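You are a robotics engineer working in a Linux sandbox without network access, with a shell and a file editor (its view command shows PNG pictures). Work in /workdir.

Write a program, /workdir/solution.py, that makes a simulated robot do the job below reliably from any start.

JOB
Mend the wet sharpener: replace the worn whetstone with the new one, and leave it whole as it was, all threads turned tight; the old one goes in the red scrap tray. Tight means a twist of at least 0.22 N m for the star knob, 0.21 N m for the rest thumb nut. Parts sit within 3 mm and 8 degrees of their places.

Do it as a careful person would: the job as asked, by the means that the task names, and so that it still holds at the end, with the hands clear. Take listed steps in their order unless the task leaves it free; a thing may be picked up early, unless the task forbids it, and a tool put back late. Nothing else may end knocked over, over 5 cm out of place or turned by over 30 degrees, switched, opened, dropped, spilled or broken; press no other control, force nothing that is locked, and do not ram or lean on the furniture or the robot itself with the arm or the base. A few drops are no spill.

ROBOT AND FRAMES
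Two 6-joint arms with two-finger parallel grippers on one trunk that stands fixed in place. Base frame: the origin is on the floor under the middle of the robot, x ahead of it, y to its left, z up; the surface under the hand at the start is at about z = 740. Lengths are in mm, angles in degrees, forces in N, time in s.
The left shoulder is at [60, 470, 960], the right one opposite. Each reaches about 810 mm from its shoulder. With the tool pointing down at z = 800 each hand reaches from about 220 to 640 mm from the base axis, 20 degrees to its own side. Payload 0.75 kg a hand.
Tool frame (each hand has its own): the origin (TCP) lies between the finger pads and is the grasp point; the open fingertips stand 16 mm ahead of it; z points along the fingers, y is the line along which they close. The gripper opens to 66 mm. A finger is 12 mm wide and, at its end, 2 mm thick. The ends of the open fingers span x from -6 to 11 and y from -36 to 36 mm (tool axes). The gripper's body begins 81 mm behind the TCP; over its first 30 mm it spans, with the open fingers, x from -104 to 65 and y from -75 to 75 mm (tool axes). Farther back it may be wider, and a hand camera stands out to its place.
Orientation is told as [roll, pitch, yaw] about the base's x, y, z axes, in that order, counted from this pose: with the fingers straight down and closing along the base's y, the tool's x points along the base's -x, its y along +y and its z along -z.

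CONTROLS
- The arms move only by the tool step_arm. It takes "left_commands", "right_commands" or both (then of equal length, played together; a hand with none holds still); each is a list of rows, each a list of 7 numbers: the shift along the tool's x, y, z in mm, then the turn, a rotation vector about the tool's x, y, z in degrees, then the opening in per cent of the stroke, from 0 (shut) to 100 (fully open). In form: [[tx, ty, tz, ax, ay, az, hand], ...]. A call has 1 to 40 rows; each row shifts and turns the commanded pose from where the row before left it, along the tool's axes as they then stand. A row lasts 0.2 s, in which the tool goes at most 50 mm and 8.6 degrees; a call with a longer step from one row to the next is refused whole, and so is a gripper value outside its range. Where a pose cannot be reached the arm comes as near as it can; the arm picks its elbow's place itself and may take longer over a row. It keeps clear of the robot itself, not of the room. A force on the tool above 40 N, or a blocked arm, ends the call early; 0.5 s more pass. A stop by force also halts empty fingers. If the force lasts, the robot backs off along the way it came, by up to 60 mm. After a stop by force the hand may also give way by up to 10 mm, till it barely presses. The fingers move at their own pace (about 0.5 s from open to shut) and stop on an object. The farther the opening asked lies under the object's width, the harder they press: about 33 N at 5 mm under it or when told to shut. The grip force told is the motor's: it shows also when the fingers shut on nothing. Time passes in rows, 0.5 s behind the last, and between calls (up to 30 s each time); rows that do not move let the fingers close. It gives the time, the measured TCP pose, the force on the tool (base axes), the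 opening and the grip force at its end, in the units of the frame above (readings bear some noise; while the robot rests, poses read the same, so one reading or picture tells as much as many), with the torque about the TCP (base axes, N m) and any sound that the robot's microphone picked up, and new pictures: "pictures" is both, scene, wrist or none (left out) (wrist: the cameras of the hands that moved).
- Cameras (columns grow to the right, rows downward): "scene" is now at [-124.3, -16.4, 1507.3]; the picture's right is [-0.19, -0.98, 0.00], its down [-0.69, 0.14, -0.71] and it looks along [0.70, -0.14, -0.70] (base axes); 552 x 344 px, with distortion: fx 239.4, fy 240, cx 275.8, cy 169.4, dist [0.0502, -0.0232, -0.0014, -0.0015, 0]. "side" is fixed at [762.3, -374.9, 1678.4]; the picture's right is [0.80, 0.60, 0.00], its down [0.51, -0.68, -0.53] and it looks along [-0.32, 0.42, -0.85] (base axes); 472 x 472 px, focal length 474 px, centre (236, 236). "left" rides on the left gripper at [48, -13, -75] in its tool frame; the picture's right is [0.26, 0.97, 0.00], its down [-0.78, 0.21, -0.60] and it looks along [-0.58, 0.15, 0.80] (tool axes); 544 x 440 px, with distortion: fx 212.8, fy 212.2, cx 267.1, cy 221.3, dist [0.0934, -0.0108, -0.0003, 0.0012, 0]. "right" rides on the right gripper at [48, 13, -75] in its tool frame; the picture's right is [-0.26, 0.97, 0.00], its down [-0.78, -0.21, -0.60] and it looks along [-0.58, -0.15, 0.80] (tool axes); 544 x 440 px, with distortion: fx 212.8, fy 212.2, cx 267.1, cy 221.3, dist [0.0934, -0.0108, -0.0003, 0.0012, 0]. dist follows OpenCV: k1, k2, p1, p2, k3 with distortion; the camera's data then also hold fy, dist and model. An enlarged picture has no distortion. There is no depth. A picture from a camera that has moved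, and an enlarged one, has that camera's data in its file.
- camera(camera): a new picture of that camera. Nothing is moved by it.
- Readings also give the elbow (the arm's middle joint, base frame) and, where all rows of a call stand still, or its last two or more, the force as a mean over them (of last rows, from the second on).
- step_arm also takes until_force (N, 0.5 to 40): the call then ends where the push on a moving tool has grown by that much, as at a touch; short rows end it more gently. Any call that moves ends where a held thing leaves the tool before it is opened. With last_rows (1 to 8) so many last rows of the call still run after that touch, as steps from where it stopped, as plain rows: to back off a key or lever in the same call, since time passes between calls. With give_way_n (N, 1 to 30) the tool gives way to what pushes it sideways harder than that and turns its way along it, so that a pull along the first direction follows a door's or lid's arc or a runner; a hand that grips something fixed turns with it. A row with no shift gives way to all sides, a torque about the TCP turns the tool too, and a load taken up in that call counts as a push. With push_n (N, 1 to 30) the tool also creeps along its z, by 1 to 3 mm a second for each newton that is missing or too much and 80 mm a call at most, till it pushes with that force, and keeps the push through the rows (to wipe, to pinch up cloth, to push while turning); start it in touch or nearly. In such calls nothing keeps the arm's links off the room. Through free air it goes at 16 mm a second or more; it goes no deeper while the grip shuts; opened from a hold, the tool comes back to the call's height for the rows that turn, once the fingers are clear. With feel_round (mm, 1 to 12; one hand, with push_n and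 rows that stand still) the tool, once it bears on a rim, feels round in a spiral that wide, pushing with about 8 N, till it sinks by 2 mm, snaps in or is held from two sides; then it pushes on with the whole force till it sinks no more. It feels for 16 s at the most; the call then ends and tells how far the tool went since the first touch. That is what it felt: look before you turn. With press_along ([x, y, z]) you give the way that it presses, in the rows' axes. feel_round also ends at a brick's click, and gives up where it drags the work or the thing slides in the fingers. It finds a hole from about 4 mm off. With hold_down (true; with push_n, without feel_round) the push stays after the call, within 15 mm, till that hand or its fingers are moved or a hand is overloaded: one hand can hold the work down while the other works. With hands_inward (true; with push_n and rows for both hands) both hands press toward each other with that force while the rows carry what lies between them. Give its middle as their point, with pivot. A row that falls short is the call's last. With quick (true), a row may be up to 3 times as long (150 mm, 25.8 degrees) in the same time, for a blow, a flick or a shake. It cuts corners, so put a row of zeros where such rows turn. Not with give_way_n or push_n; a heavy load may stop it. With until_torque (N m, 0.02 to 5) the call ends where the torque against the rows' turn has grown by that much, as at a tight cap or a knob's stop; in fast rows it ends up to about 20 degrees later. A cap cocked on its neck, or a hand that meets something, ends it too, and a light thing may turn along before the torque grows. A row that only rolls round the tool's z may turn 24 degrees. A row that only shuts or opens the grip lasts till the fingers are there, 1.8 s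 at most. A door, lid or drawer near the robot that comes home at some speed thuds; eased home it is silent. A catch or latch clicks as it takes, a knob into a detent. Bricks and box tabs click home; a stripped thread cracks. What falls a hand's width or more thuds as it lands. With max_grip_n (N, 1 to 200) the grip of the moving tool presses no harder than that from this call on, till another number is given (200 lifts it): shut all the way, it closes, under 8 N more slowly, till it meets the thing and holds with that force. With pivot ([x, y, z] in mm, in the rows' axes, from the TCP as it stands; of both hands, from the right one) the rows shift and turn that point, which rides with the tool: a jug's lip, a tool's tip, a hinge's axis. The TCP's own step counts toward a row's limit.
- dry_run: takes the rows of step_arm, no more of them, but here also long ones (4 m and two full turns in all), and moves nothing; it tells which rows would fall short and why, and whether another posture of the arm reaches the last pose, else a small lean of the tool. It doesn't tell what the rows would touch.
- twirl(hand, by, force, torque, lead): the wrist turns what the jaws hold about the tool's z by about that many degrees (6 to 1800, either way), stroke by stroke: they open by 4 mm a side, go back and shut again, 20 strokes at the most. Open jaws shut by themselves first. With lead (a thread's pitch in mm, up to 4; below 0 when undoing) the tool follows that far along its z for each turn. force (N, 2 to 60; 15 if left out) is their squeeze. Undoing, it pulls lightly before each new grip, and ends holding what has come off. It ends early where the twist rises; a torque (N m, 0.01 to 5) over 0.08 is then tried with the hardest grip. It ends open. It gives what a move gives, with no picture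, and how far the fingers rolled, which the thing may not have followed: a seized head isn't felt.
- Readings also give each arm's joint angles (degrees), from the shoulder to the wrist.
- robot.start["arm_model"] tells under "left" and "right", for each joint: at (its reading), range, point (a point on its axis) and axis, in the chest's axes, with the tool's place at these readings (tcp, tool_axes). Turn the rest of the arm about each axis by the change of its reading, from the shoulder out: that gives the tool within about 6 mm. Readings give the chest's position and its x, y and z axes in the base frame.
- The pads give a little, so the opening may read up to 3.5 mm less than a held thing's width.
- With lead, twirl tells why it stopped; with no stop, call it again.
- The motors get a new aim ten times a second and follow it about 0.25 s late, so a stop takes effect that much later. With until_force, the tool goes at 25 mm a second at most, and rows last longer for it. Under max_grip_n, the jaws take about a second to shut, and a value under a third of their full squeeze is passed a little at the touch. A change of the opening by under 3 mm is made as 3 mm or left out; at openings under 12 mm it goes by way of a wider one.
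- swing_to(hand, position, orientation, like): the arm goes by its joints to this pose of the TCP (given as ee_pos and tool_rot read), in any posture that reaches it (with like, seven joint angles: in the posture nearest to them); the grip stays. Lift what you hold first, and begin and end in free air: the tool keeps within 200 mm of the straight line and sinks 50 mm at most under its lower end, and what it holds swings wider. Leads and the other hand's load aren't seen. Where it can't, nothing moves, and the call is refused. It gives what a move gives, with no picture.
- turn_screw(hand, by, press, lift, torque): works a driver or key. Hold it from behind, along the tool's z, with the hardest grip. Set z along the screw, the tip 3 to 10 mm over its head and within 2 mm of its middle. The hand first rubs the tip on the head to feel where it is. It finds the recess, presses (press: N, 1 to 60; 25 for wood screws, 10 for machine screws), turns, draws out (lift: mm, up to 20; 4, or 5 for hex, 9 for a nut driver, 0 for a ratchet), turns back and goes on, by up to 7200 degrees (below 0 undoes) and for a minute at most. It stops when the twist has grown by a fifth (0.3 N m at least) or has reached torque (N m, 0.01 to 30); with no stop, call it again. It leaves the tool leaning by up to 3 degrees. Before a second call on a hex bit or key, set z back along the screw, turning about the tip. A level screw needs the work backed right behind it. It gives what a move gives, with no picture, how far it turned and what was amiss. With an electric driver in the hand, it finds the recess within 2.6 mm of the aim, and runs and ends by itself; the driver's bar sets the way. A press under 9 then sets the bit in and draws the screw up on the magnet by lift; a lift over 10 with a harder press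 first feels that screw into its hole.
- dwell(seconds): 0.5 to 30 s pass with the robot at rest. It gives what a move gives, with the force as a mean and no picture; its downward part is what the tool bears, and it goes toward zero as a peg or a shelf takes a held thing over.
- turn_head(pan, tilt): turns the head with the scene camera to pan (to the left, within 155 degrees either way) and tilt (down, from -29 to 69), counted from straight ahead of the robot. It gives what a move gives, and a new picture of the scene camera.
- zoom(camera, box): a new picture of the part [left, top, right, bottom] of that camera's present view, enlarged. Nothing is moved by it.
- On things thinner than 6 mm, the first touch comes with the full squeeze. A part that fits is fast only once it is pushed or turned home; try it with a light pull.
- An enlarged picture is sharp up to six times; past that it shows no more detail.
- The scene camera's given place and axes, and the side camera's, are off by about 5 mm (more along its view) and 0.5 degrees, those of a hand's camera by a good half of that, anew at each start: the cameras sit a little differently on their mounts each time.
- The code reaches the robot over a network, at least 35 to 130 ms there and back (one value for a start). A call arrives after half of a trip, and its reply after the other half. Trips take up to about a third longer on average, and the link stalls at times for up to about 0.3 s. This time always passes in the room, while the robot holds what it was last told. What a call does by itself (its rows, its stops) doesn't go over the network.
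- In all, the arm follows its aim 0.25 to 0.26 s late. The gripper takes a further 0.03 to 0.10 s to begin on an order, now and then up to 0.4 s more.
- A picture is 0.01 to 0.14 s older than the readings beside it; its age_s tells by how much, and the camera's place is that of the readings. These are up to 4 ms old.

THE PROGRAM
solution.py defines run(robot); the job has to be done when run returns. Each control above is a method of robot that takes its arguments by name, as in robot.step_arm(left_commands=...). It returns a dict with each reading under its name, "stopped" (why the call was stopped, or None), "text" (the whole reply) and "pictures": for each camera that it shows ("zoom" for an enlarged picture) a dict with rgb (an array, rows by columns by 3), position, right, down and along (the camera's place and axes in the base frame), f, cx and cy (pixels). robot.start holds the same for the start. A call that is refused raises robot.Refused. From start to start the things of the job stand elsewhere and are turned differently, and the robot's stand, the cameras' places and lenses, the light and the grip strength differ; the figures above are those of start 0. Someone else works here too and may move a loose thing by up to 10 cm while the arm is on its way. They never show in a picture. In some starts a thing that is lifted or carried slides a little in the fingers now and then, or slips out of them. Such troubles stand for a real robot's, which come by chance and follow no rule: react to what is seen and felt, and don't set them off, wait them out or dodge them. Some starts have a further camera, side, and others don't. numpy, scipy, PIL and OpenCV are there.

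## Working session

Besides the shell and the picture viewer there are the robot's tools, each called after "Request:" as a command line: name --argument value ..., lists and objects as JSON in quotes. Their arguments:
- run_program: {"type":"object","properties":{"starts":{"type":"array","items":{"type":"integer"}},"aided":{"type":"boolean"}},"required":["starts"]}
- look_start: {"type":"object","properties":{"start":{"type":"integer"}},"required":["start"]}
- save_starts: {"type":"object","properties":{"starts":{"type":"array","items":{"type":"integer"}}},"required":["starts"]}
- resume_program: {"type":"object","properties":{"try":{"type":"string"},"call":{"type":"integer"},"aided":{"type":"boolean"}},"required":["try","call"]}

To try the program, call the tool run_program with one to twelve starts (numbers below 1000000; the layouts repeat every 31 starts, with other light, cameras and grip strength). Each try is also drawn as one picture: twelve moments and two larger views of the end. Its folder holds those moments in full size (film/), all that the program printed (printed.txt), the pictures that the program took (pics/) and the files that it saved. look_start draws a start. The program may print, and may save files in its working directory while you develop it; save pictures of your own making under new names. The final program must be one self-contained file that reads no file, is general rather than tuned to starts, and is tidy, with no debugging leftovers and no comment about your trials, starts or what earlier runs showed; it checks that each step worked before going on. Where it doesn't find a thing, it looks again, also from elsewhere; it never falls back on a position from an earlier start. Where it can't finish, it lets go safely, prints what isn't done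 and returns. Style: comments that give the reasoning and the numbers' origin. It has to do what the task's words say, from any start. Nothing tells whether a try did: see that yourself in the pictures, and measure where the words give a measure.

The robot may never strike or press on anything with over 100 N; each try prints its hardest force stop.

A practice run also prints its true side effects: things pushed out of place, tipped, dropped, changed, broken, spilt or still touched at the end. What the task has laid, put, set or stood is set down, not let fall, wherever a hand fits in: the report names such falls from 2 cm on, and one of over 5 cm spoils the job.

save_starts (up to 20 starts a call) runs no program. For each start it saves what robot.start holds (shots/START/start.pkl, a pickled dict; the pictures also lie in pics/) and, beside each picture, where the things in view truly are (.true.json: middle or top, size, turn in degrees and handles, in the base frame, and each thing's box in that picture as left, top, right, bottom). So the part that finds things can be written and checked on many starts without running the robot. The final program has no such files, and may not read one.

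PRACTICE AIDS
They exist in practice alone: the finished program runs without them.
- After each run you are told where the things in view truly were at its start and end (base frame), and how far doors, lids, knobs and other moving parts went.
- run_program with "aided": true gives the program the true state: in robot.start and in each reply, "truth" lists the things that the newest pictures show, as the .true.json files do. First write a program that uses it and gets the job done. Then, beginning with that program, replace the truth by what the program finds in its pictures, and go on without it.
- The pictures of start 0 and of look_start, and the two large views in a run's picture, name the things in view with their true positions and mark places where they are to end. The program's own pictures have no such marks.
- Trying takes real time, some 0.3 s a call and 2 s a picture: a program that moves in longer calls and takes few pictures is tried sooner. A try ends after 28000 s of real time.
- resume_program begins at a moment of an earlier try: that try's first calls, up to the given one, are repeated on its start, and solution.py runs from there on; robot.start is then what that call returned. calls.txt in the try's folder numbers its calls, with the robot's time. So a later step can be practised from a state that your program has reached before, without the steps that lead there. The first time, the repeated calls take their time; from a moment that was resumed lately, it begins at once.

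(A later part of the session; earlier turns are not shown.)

```bash
cd /workdir; for s in 65 66 67 68; do echo "=========== $s"; grep -h "DROP\|cands\|plan \|!!!\|UNSEEN [lrsd][eitr][fga]\|BAD" runs/032_start$s/dbg.txt | grep -v "scrap tray\|new stone" | cut -c1-260; done
```

```text
=========== 65
  43 DROPS {'left thumb nut', 'stone flange', 'right thumb nut'}
  55 !!! Trying to take off the drip feeder: it does not go down into its place.
 145 DROPPED left thumb nut [-12.14 276.97  79.18] 30
 147 !!! Trying to take off the left thumb nut: forced drop.
 152   cands left thumb nut cpu 5 [(41, 1.0, [-4.0, 279.0, 5.0], 2), (25, 0.63, [-3.0, 278.0, 16.0], 176), (20, 0.61, [8.0, 276.0, 17.0], 92)] TRUE [([-4.0, 279.0, 8.0], 0), ([-47.0, -95.0, 129.0], 0)]
 154   cands left thumb nut cpu 1 [(36, 0.8, [-5.0, 280.0, 3.0], 3), (36, 0.69, [-16.0, 279.0, 14.0], 85), (23, 0.61, [2.0, 270.0, 14.0], 85)] TRUE [([-4.0, 279.0, 8.0], 0), ([-47.0, -95.0, 129.0], 0)]
 257 DROPPED right thumb nut [ -71.2  -225.69  104.41] 45
 259 !!! Trying to take off the right thumb nut: forced drop.
 264   cands right thumb nut cpu 5 [(41, 1.0, [-70.0, -239.0, 0.0], 1), (34, 0.75, [-79.0, -248.0, 14.0], 86), (32, 0.72, [-82.0, -233.0, 13.0], 89)] TRUE [([-92.0, 272.0, 8.0], 0), ([-70.0, -239.0, 8.0], 0)]
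 266   cands right thumb nut cpu 1 [(46, 0.91, [-70.0, -240.0, -0.0], 1), (32, 0.65, [-70.0, -239.0, 18.0], 175), (29, 0.69, [-65.0, -230.0, 13.0], 83)] TRUE [([-92.0, 272.0, 8.0], 0), ([-70.0, -239.0, 8.0], 0)]
 398 DROPPED stone flange [-46.63 211.45 124.3 ] 10
 400 !!! Trying to take off the stone flange: forced drop.
 405   cands stone flange cpu 4 [(39, 0.77, [-54.0, 201.0, 8.0], 24), (26, 0.63, [-56.0, 200.0, 18.0], 17), (10, 0.38, [-9.0, 106.0, 91.0], 2)] TRUE [([-57.0, 201.0, 19.0], 27)]
 407   cands stone flange cpu 0 [(44, 0.68, [-54.0, 202.0, 13.0], 26)] TRUE [([-57.0, 201.0, 19.0], 27)]
 429 !!! END t 795.4 wall 1400 cpu 70
=========== 66
  44 DROPS {'left thumb nut', 'stone flange', 'right thumb nut', 'tool rest'}
 149 DROPPED left thumb nut [   2.01 -254.66  102.13] 0
 151 !!! Trying to take off the left thumb nut: forced drop.
 156   cands left thumb nut cpu 4 [(42, 1.0, [2.0, -252.0, 5.0], 1), (29, 0.68, [3.0, -252.0, 21.0], 177), (29, 0.69, [-9.0, -255.0, 18.0], 88)] TRUE [([3.0, -252.0, 12.0], 0), ([-47.0, -95.0, 129.0], 0)]
 158   cands left thumb nut cpu 1 [(47, 0.9, [3.0, -252.0, 4.0], 0), (29, 0.63, [-8.0, -245.0, 16.0], 91), (28, 0.59, [4.0, -252.0, 24.0], 176)] TRUE [([3.0, -252.0, 12.0], 0), ([-47.0, -95.0, 129.0], 0)]
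 265 DROPPED right thumb nut [ -63.77 -290.27   94.93] 30
 267 !!! Trying to take off the right thumb nut: forced drop.
 272   cands right thumb nut cpu 4 [(41, 1.0, [-56.0, -281.0, 1.0], 1), (38, 0.79, [-53.0, -293.0, 14.0], 89), (32, 0.72, [-68.0, -284.0, 14.0], 86)] TRUE [([-89.0, -271.0, 8.0], 0), ([-57.0, -281.0, 8.0], 0)]
 274   cands right thumb nut cpu 1 [(33, 0.76, [-57.0, -281.0, 0.0], 1), (29, 0.68, [-50.0, -274.0, 15.0], 80), (27, 0.59, [-62.0, -289.0, 14.0], 95)] TRUE [([-89.0, -271.0, 8.0], 0), ([-57.0, -281.0, 8.0], 0)]
 296 DROPPED tool rest [ -44.41 -323.57  167.81] 0
 298 !!! Trying to take off the tool rest: forced drop.
 304   cands tool rest cpu 169 [(23, 0.37, [60.0, -226.0, 37.0], 13), (13, 0.46, [-77.0, -437.0, 109.0], 20), (11, 0.24, [-27.0, -316.0, 31.0], 14)] TRUE [([-30.0, -281.0, 30.0], 131)]
 306   cands tool rest cpu 476 [(38, 0.42, [-69.0, 39.0, 141.0], 23), (32, 0.39, [-64.0, 39.0, 122.0], 11), (31, 0.37, [-71.0, 44.0, 146.0], 23)] TRUE [([-30.0, -281.0, 30.0], 131)]
 307   cands tool rest cpu 304 [(45, 0.51, [-6.0, -262.0, 56.0], 25), (37, 0.46, [1.0, -275.0, 33.0], 12), (17, 0.3, [24.0, 6.0, 138.0], 10)] TRUE [([-30.0, -281.0, 30.0], 131)]
 309   cands tool rest cpu 6 [(46, 0.5, [-10.0, -286.0, 25.0], 20), (29, 0.38, [3.0, -269.0, 31.0], 20), (11, 0.23, [13.0, -280.0, 46.0], 25)] TRUE [([-30.0, -281.0, 30.0], 131)]
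 309   UNSEEN tool rest 0.5 93 [ -10.01 -286.05   25.05] err [22.4 -2.7  4.2] yaw -93.5/263.0 tilt 20.3/131 BAD
 309 !!! Trying to take off the tool rest: the tool rest is not to be seen.
 314   cands tool rest cpu 150 [(13, 0.26, [-27.0, -317.0, 31.0], 14), (12, 0.31, [-79.0, -394.0, 86.0], 24), (10, 0.25, [52.0, -235.0, 57.0], 22)] TRUE [([-30.0, -281.0, 30.0], 131)]
 316   cands tool rest cpu 424 [(34, 0.4, [-71.0, 39.0, 143.0], 23), (34, 0.39, [-71.0, 45.0, 146.0], 23), (29, 0.37, [-65.0, 38.0, 121.0], 11)] TRUE [([-30.0, -281.0, 30.0], 131)]
 317   cands tool rest cpu 293 [(42, 0.49, [-6.0, -263.0, 55.0], 22), (38, 0.47, [1.0, -275.0, 33.0], 12), (21, 0.33, [12.0, -20.0, 132.0], 1)] TRUE [([-30.0, -281.0, 30.0], 131)]
 317 !!! Trying to take off the tool rest: the tool rest is not to be seen.
 320   cands tool rest cpu 141 [(26, 0.39, [67.0, -226.0, 37.0], 10), (21, 0.36, [60.0, -226.0, 37.0], 14), (14, 0.32, [-69.0, -395.0, 88.0], 24)] TRUE [([-30.0, -281.0, 30.0], 131)]
 322   cands tool rest cpu 429 [(36, 0.4, [-70.0, 39.0, 143.0], 23), (34, 0.4, [-63.0, 43.0, 121.0], 11), (33, 0.39, [-63.0, 35.0, 122.0], 10)] TRUE [([-30.0, -281.0, 30.0], 131)]
 323   cands tool rest cpu 297 [(41, 0.49, [-6.0, -262.0, 56.0], 25), (36, 0.46, [1.0, -275.0, 33.0], 12), (19, 0.32, [13.0, -22.0, 132.0], 1)] TRUE [([-30.0, -281.0, 30.0], 131)]
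 323 !!! Trying to take off the tool rest: the tool rest is not to be seen.
 326   cands tool rest cpu 143 [(24, 0.38, [66.0, -226.0, 37.0], 10), (22, 0.36, [59.0, -226.0, 37.0], 14), (12, 0.3, [-78.0, -394.0, 86.0], 23)] TRUE [([-30.0, -281.0, 30.0], 131)]
 328   cands tool rest cpu 453 [(39, 0.42, [-69.0, 44.0, 140.0], 23), (35, 0.4, [-62.0, 52.0, 124.0], 11), (33, 0.38, [-88.0, 25.0, 175.0], 22)] TRUE [([-30.0, -281.0, 30.0], 131)]
 329   cands tool rest cpu 316 [(41, 0.49, [-6.0, -262.0, 56.0], 25), (37, 0.46, [0.0, -275.0, 33.0], 12), (22, 0.34, [14.0, -23.0, 132.0], 1)] TRUE [([-30.0, -281.0, 30.0], 131)]
 329 !!! Trying to take off the tool rest: the tool rest is not to be seen.
 332   cands tool rest cpu 145 [(24, 0.38, [67.0, -225.0, 37.0], 10), (23, 0.37, [60.0, -226.0, 37.0], 13), (13, 0.27, [-31.0, -231.0, 41.0], 21)] TRUE [([-30.0, -281.0, 30.0], 131)]
 334   cands tool rest cpu 481 [(37, 0.41, [-71.0, 40.0, 143.0], 23), (29, 0.37, [-69.0, 34.0, 143.0], 22), (29, 0.37, [-63.0, 43.0, 121.0], 11)] TRUE [([-30.0, -281.0, 30.0], 131)]
 335   cands tool rest cpu 334 [(48, 0.53, [-5.0, -263.0, 56.0], 25), (35, 0.45, [1.0, -275.0, 33.0], 12), (20, 0.33, [13.0, -22.0, 132.0], 2)] TRUE [([-30.0, -281.0, 30.0], 131)]
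 337   cands tool rest cpu 6 [(49, 0.47, [4.0, -288.0, 56.0], 23), (47, 0.51, [-12.0, -286.0, 24.0], 20), (10, 0.23, [13.0, -280.0, 47.0], 25)] TRUE [([-30.0, -281.0, 30.0], 131)]
 337   UNSEEN tool rest 0.47 103 [   4.   -287.58   56.41] err [31.  -4.3 35.4] yaw -102.0/263.0 tilt 22.9/131 BAD
 337 !!! Trying to take off the tool rest: the tool rest is not to be seen.
 338 !!! END t 1058.5 wall 6236 cpu 4633
=========== 67
  43 DROPS {'star knob', 'stone flange', 'right thumb nut', 'left thumb nut', 'drip feeder'}
  47 DROPPED drip feeder [ -48.28 -292.39  128.16] 20
  49 !!! Trying to take off the drip feeder: forced drop.
  54   cands drip feeder cpu 64 [(79, 1.0, [-66.0, -322.0, -1.0], 0), (15, 0.53, [-146.0, -325.0, 24.0], 88), (13, 0.45, [-97.0, -366.0, 26.0], 91)] TRUE [([-77.0, -341.0, 36.0], 0)]
  56   cands drip feeder cpu 3 [(93, 1.0, [-66.0, -322.0, -2.0], 1), (23, 0.56, [-95.0, -299.0, 26.0], 87), (10, 0.39, [-88.0, -365.0, 27.0], 88)] TRUE [([-77.0, -341.0, 36.0], 0)]
 138 DROPPED left thumb nut [ -77.8  -286.84  180.17] 45
 140 !!! Trying to take off the left thumb nut: forced drop.
 146   cands left thumb nut cpu 4 [(33, 0.77, [-59.0, -180.0, 13.0], 84), (32, 1.0, [-66.0, -169.0, -0.0], 2), (25, 0.67, [-65.0, -169.0, 16.0], 176)] TRUE [([-67.0, -168.0, 8.0], 180), ([-47.0, -95.0, 129.0], 0)]
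 149   cands left thumb nut cpu 1 [(58, 0.87, [-66.0, -168.0, 15.0], 178), (45, 0.89, [-67.0, -169.0, -2.0], 6), (27, 0.65, [-60.0, -162.0, 11.0], 86)] TRUE [([-67.0, -168.0, 8.0], 180), ([-47.0, -95.0, 129.0], 0)]
 149   plan left thumb nut cpu 1 lie [ 0. -0. -1.] ('right', array([-0.45,  0.45, -0.77]), array([-0.64,  0.  ,  0.77]))
 176   plan left thumb nut cpu 2 lie [-1. -0.  0.] ('left', array([-0.57, -0.31, -0.77]), array([ 0.77, -0.  , -0.64]))
 307 DROPPED right thumb nut [ -42.02 -326.49  135.53] 0
 309 !!! Trying to take off the right thumb nut: forced drop.
 314   cands right thumb nut cpu 5 [(27, 0.68, [-13.0, -366.0, 32.0], 90), (24, 0.61, [-36.0, -328.0, 83.0], 94), (21, 0.59, [-58.0, -362.0, 76.0], 88)] TRUE [([-90.0, 271.0, 8.0], 0), ([145.0, -202.0, 18.0], 90)]
 317   cands right thumb nut cpu 1 [(15, 0.45, [-28.0, -338.0, 34.0], 89), (12, 0.42, [-1.0, -363.0, 36.0], 90), (11, 0.38, [-9.0, -357.0, 37.0], 179)] TRUE [([-90.0, 271.0, 8.0], 0), ([145.0, -202.0, 18.0], 90)]
 317   UNSEEN right thumb nut 0.45 33 [ -27.58 -338.47   34.39] err [-164.6 -137.5   16.5] yaw 173.2/202.0 tilt 89.4/90 BAD
 320   cands right thumb nut cpu 1 [(18, 0.52, [-40.0, -336.0, 32.0], 85), (17, 0.49, [-67.0, -335.0, 83.0], 87), (12, 0.4, [-66.0, -340.0, 77.0], 89)] TRUE [([-90.0, 271.0, 8.0], 0), ([145.0, -202.0, 18.0], 90)]
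 320   UNSEEN right thumb nut 0.52 34 [ -40.44 -336.19   31.83] err [-178.8 -138.6   14.5] yaw 144.8/202.0 tilt 84.8/90 BAD
 322   cands right thumb nut cpu 1 [(26, 0.59, [-64.0, -362.0, 72.0], 90), (20, 0.52, [-70.0, -344.0, 75.0], 89), (16, 0.52, [-56.0, -353.0, 13.0], 91)] TRUE [([-90.0, 271.0, 8.0], 0), ([145.0, -202.0, 18.0], 90)]
 322   seen right thumb nut 0.59 44 [ -64.39 -361.73   72.  ] err [-214.8 -153.9   54. ] yaw 133.3/202.0 tilt 89.8/90 BAD
 322   plan right thumb nut cpu 2 lie [-0.97 -0.26  0.  ] ('right', array([ 0.58, -0.33, -0.74]), array([ 0.77,  0.  , -0.64]))
 324   UNSEEN right thumb nut 0.59 10 [ -65.62 -360.74   13.29] err [-216.8 -153.6   -4.7] yaw 50.0/202.0 tilt 89.9/90 BAD
 326   cands right thumb nut cpu 4 [(24, 0.63, [-17.0, -366.0, 31.0], 86), (21, 0.61, [-83.0, -391.0, 13.0], 90), (19, 0.62, [32.0, -368.0, 36.0], 87)] TRUE [([-90.0, 271.0, 8.0], 0), ([145.0, -202.0, 18.0], 90)]
 329   cands right thumb nut cpu 1 [(15, 0.46, [-9.0, -344.0, 35.0], 96), (12, 0.41, [-27.0, -336.0, 36.0], 90), (11, 0.4, [-22.0, -335.0, 28.0], 91)] TRUE [([-90.0, 271.0, 8.0], 0), ([145.0, -202.0, 18.0], 90)]
 329   UNSEEN right thumb nut 0.46 32 [  -8.83 -344.18   35.31] err [-161.8 -141.7   16.4] yaw 176.9/202.0 tilt 83.5/90 BAD
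 332   cands right thumb nut cpu 1 [(28, 0.56, [-102.0, -380.0, 38.0], 90), (23, 0.54, [-95.0, -378.0, 38.0], 90), (18, 0.5, [-90.0, -358.0, 39.0], 90)] TRUE [([-90.0, 271.0, 8.0], 0), ([145.0, -202.0, 18.0], 90)]
 332   seen right thumb nut 0.56 49 [-102.24 -379.54   37.79] err [-240.2 -181.4   19.8] yaw 150.8/202.0 tilt 89.8/90 BAD
 332   plan right thumb nut cpu 2 lie [-0.97  0.26  0.  ] ('right', array([-0.59,  0.52, -0.62]), array([ 0.64,  0.  , -0.77]))
 335   UNSEEN right thumb nut 0.39 22 [ -95.45 -374.15   13.44] err [-232.9 -174.7   -4.5] yaw 70.6/202.0 tilt 89.7/90 BAD
 337   cands right thumb nut cpu 4 [(24, 0.63, [-17.0, -369.0, 35.0], 86), (21, 0.61, [-91.0, -367.0, 33.0], 92), (20, 0.57, [-83.0, -394.0, 24.0], 87)] TRUE [([-90.0, 271.0, 8.0], 0), ([145.0, -202.0, 18.0], 90)]
 340   cands right thumb nut cpu 1 [(19, 0.51, [-29.0, -338.0, 36.0], 86), (16, 0.47, [-22.0, -340.0, 29.0], 90), (12, 0.4, [-23.0, -351.0, 36.0], 90)] TRUE [([-90.0, 271.0, 8.0], 0), ([145.0, -202.0, 18.0], 90)]
 340   UNSEEN right thumb nut 0.51 37 [ -28.68 -338.36   35.88] err [-165.8 -137.9   18.4] yaw 167.6/202.0 tilt 86.4/90 BAD
 343   cands right thumb nut cpu 1 [(25, 0.55, [-94.0, -351.0, 70.0], 90), (23, 0.55, [-92.0, -348.0, 64.0], 90), (21, 0.51, [-105.0, -337.0, 62.0], 90)] TRUE [([-90.0, 271.0, 8.0], 0), ([145.0, -202.0, 18.0], 90)]
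 343   UNSEEN right thumb nut 0.55 45 [ -93.72 -351.06   69.74] err [-245.7 -145.2   51.7] yaw 151.0/202.0 tilt 89.9/90 BAD
 345   cands right thumb nut cpu 0 [(28, 0.59, [-78.0, -379.0, 35.0], 90), (28, 0.61, [-98.0, -372.0, 39.0], 89), (7, 0.33, [-76.0, -366.0, 14.0], 86)] TRUE [([-90.0, 271.0, 8.0], 0), ([145.0, -202.0, 18.0], 90)]
 345   seen right thumb nut 0.59 47 [ -77.68 -379.27   35.2 ] err [-229.6 -173.2   17.1] yaw 149.5/202.0 tilt 89.6/90 BAD
 345   plan right thumb nut cpu 2 lie [-0.87 -0.5   0.  ] ('right', array([ 0.75,  0.  , -0.66]), array([ 0.77,  0.  , -0.64]))
 349   UNSEEN right thumb nut 0.47 15 [ -76.44 -377.31   13.14] err [-228.1 -170.9   -4.9] yaw 56.6/202.0 tilt 90.0/90 BAD
 352   cands right thumb nut cpu 4 [(33, 0.71, [-91.0, -367.0, 31.0], 91), (20, 0.57, [-83.0, -394.0, 25.0], 88), (19, 0.56, [-98.0, -394.0, 38.0], 88)] TRUE [([-90.0, 271.0, 8.0], 0), ([145.0, -202.0, 18.0], 90)]
 354   cands right thumb nut cpu 1 [(26, 0.57, [-92.0, -348.0, 65.0], 90), (20, 0.49, [-103.0, -341.0, 65.0], 90), (13, 0.42, [-115.0, -378.0, 35.0], 87)] TRUE [([-90.0, 271.0, 8.0], 0), ([145.0, -202.0, 18.0], 90)]
 354   seen right thumb nut 0.57 46 [ -91.93 -348.08   64.57] err [-243.9 -142.2   46.6] yaw 152.2/202.0 tilt 90.0/90 BAD
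 354   plan right thumb nut cpu 2 lie [-0.71 -0.71  0.  ] ('right', array([ 0.83,  0.16, -0.54]), array([ 0.77,  0.  , -0.64]))
 358   seen right thumb nut 0.61 33 [ -95.38 -342.73   66.14] err [-246.9 -136.1   48.1] yaw 54.9/202.0 tilt 89.9/90 BAD
 362   seen right thumb nut 0.52 46 [ -98.22 -338.61   65.79] err [-249.4 -131.5   47.7] yaw 50.0/202.0 tilt 89.3/90 BAD
 368 !!! Trying to take off the right thumb nut: the fingers missed the right thumb nut.
 373   cands right thumb nut cpu 4 [(27, 0.65, [-88.0, -333.0, 76.0], 92), (12, 0.55, [-36.0, -339.0, 38.0], 179), (11, 1.0, [-66.0, -281.0, 12.0], 91)] TRUE [([-90.0, 271.0, 8.0], 0), ([145.0, -202.0, 18.0], 90)]
 375   cands right thumb nut cpu 1 [(27, 0.6, [-74.0, -313.0, 83.0], 90), (26, 0.59, [-106.0, -333.0, 73.0], 87), (19, 0.51, [-89.0, -336.0, 74.0], 92)] TRUE [([-90.0, 271.0, 8.0], 0), ([145.0, -202.0, 18.0], 90)]
 375   seen right thumb nut 0.6 44 [ -74.14 -313.12   82.8 ] err [-225.4 -106.1   64.9] yaw -37.2/202.0 tilt 89.5/90 BAD
 375   plan right thumb nut cpu 3 lie [-0.97  0.26  0.  ] ('right', array([ 0.38, -0.56, -0.74]), array([ 0.77,  0.  , -0.64]))
 378   seen right thumb nut 0.93 26 [ -72.33 -313.01   13.32] err [-224.1 -106.8   -4.7] yaw -119.9/202.0 tilt 89.5/90 BAD
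 378   plan right thumb nut cpu 0 lie [-0.97  0.26  0.  ] None
 378   plan right thumb nut cpu 0 lie [-0.97  0.26  0.  ] None
 379 !!! END t 842.9 wall 1587 cpu 190
=========== 68
  40 DROPS {'star knob', 'tool rest', 'right thumb nut', 'drip feeder', 'left thumb nut'}
  43 DROPPED drip feeder [  -7.12 -289.48  114.13] 20
  45 !!! Trying to take off the drip feeder: forced drop.
  50   cands drip feeder cpu 71 [(65, 0.93, [14.0, -268.0, 35.0], 90), (38, 0.73, [16.0, -269.0, 29.0], 90), (22, 0.58, [23.0, -332.0, 29.0], 90)] TRUE [([20.0, -305.0, 51.0], 90)]
  52   cands drip feeder cpu 3 [(64, 0.89, [16.0, -270.0, 29.0], 86), (25, 0.63, [23.0, -332.0, 29.0], 92), (14, 0.37, [14.0, -298.0, 24.0], 1)] TRUE [([20.0, -305.0, 51.0], 90)]
  52   plan drip feeder cpu 1 lie [-1.   -0.01  0.07] ('right', array([-0.07,  0.58, -0.81]), array([ 0.77, -0.  , -0.64]))
 214 DROPPED left thumb nut [ -63.71 -288.51   72.65] 45
 216 !!! Trying to take off the left thumb nut: forced drop.
 221   cands left thumb nut cpu 4 [(42, 1.0, [-55.0, -304.0, 1.0], 2), (30, 0.7, [-60.0, -315.0, 14.0], 86), (30, 0.69, [-67.0, -308.0, 13.0], 86)] TRUE [([-56.0, -304.0, 8.0], 0), ([-47.0, -95.0, 129.0], 0)]
 223   cands left thumb nut cpu 1 [(43, 0.86, [-56.0, -304.0, 1.0], 1), (21, 0.53, [-65.0, -310.0, 14.0], 91), (19, 0.55, [-50.0, -295.0, 14.0], 84)] TRUE [([-56.0, -304.0, 8.0], 0), ([-47.0, -95.0, 129.0], 0)]
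 296 DROPPED right thumb nut [ -17.19 -239.83   78.21] 0
 298 !!! Trying to take off the right thumb nut: forced drop.
 303   cands right thumb nut cpu 5 [(40, 1.0, [19.0, -239.0, 5.0], 1), (34, 0.76, [-49.0, -291.0, 29.0], 91), (34, 0.74, [20.0, -238.0, 20.0], 179)] TRUE [([-56.0, -304.0, 8.0], 0), ([19.0, -238.0, 12.0], 180)]
 305   cands right thumb nut cpu 1 [(59, 0.86, [19.0, -239.0, 21.0], 178), (38, 0.81, [18.0, -240.0, 4.0], 7), (24, 0.61, [26.0, -232.0, 16.0], 83)] TRUE [([-56.0, -304.0, 8.0], 0), ([19.0, -238.0, 12.0], 180)]
 305   plan right thumb nut cpu 1 lie [ 0. -0. -1.] ('right', array([-0.45,  0.45, -0.77]), array([-0.64,  0.  ,  0.77]))
 328   plan right thumb nut cpu 2 lie [-1. -0.  0.] ('right', array([-0.54,  0.35, -0.77]), array([ 0.77, -0.  , -0.64]))
 396 DROPPED tool rest [ -46.28 -162.73   65.5 ] 0
 398 !!! Trying to take off the tool rest: forced drop.
 403   cands tool rest cpu 162 [(170, 0.95, [-37.0, -154.0, 1.0], 1), (123, 0.79, [-45.0, -155.0, 11.0], 5), (119, 0.78, [-35.0, -157.0, 14.0], 4)] TRUE [([-36.0, -154.0, 9.0], 0)]
 405   cands tool rest cpu 9 [(188, 0.99, [-37.0, -154.0, 1.0], 1), (143, 0.85, [-37.0, -155.0, 11.0], 8), (143, 0.84, [-42.0, -155.0, 14.0], 5)] TRUE [([-36.0, -154.0, 9.0], 0)]
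 488 DROPPED star knob [ -65.23 -289.42   70.13] 30
 490 !!! Trying to take off the star knob: forced drop.
 495   cands star knob cpu 7 [(16, 0.62, [-88.0, -273.0, 36.0], 178), (14, 0.59, [-60.0, -312.0, 29.0], 91), (13, 0.55, [-63.0, -310.0, 37.0], 178)] TRUE [([-72.0, -290.0, 24.0], 20)]
 497   cands star knob cpu 3 [(25, 0.82, [-71.0, -286.0, 7.0], 1), (23, 0.76, [-62.0, -282.0, 18.0], 56), (19, 0.54, [-95.0, -279.0, 40.0], 86)] TRUE [([-72.0, -290.0, 24.0], 20)]
 497   seen star knob 0.82 31 [ -71.43 -286.47    7.07] err [ 0.5  3.7 -6.4] yaw 27.2/-34.0 tilt 1.0/20 BAD
 497   plan star knob cpu 0 lie [0. 0. 1.] None
 497   plan star knob cpu 0 lie [0. 0. 1.] None
 498 !!! END t 1029.0 wall 2106 cpu 366
```

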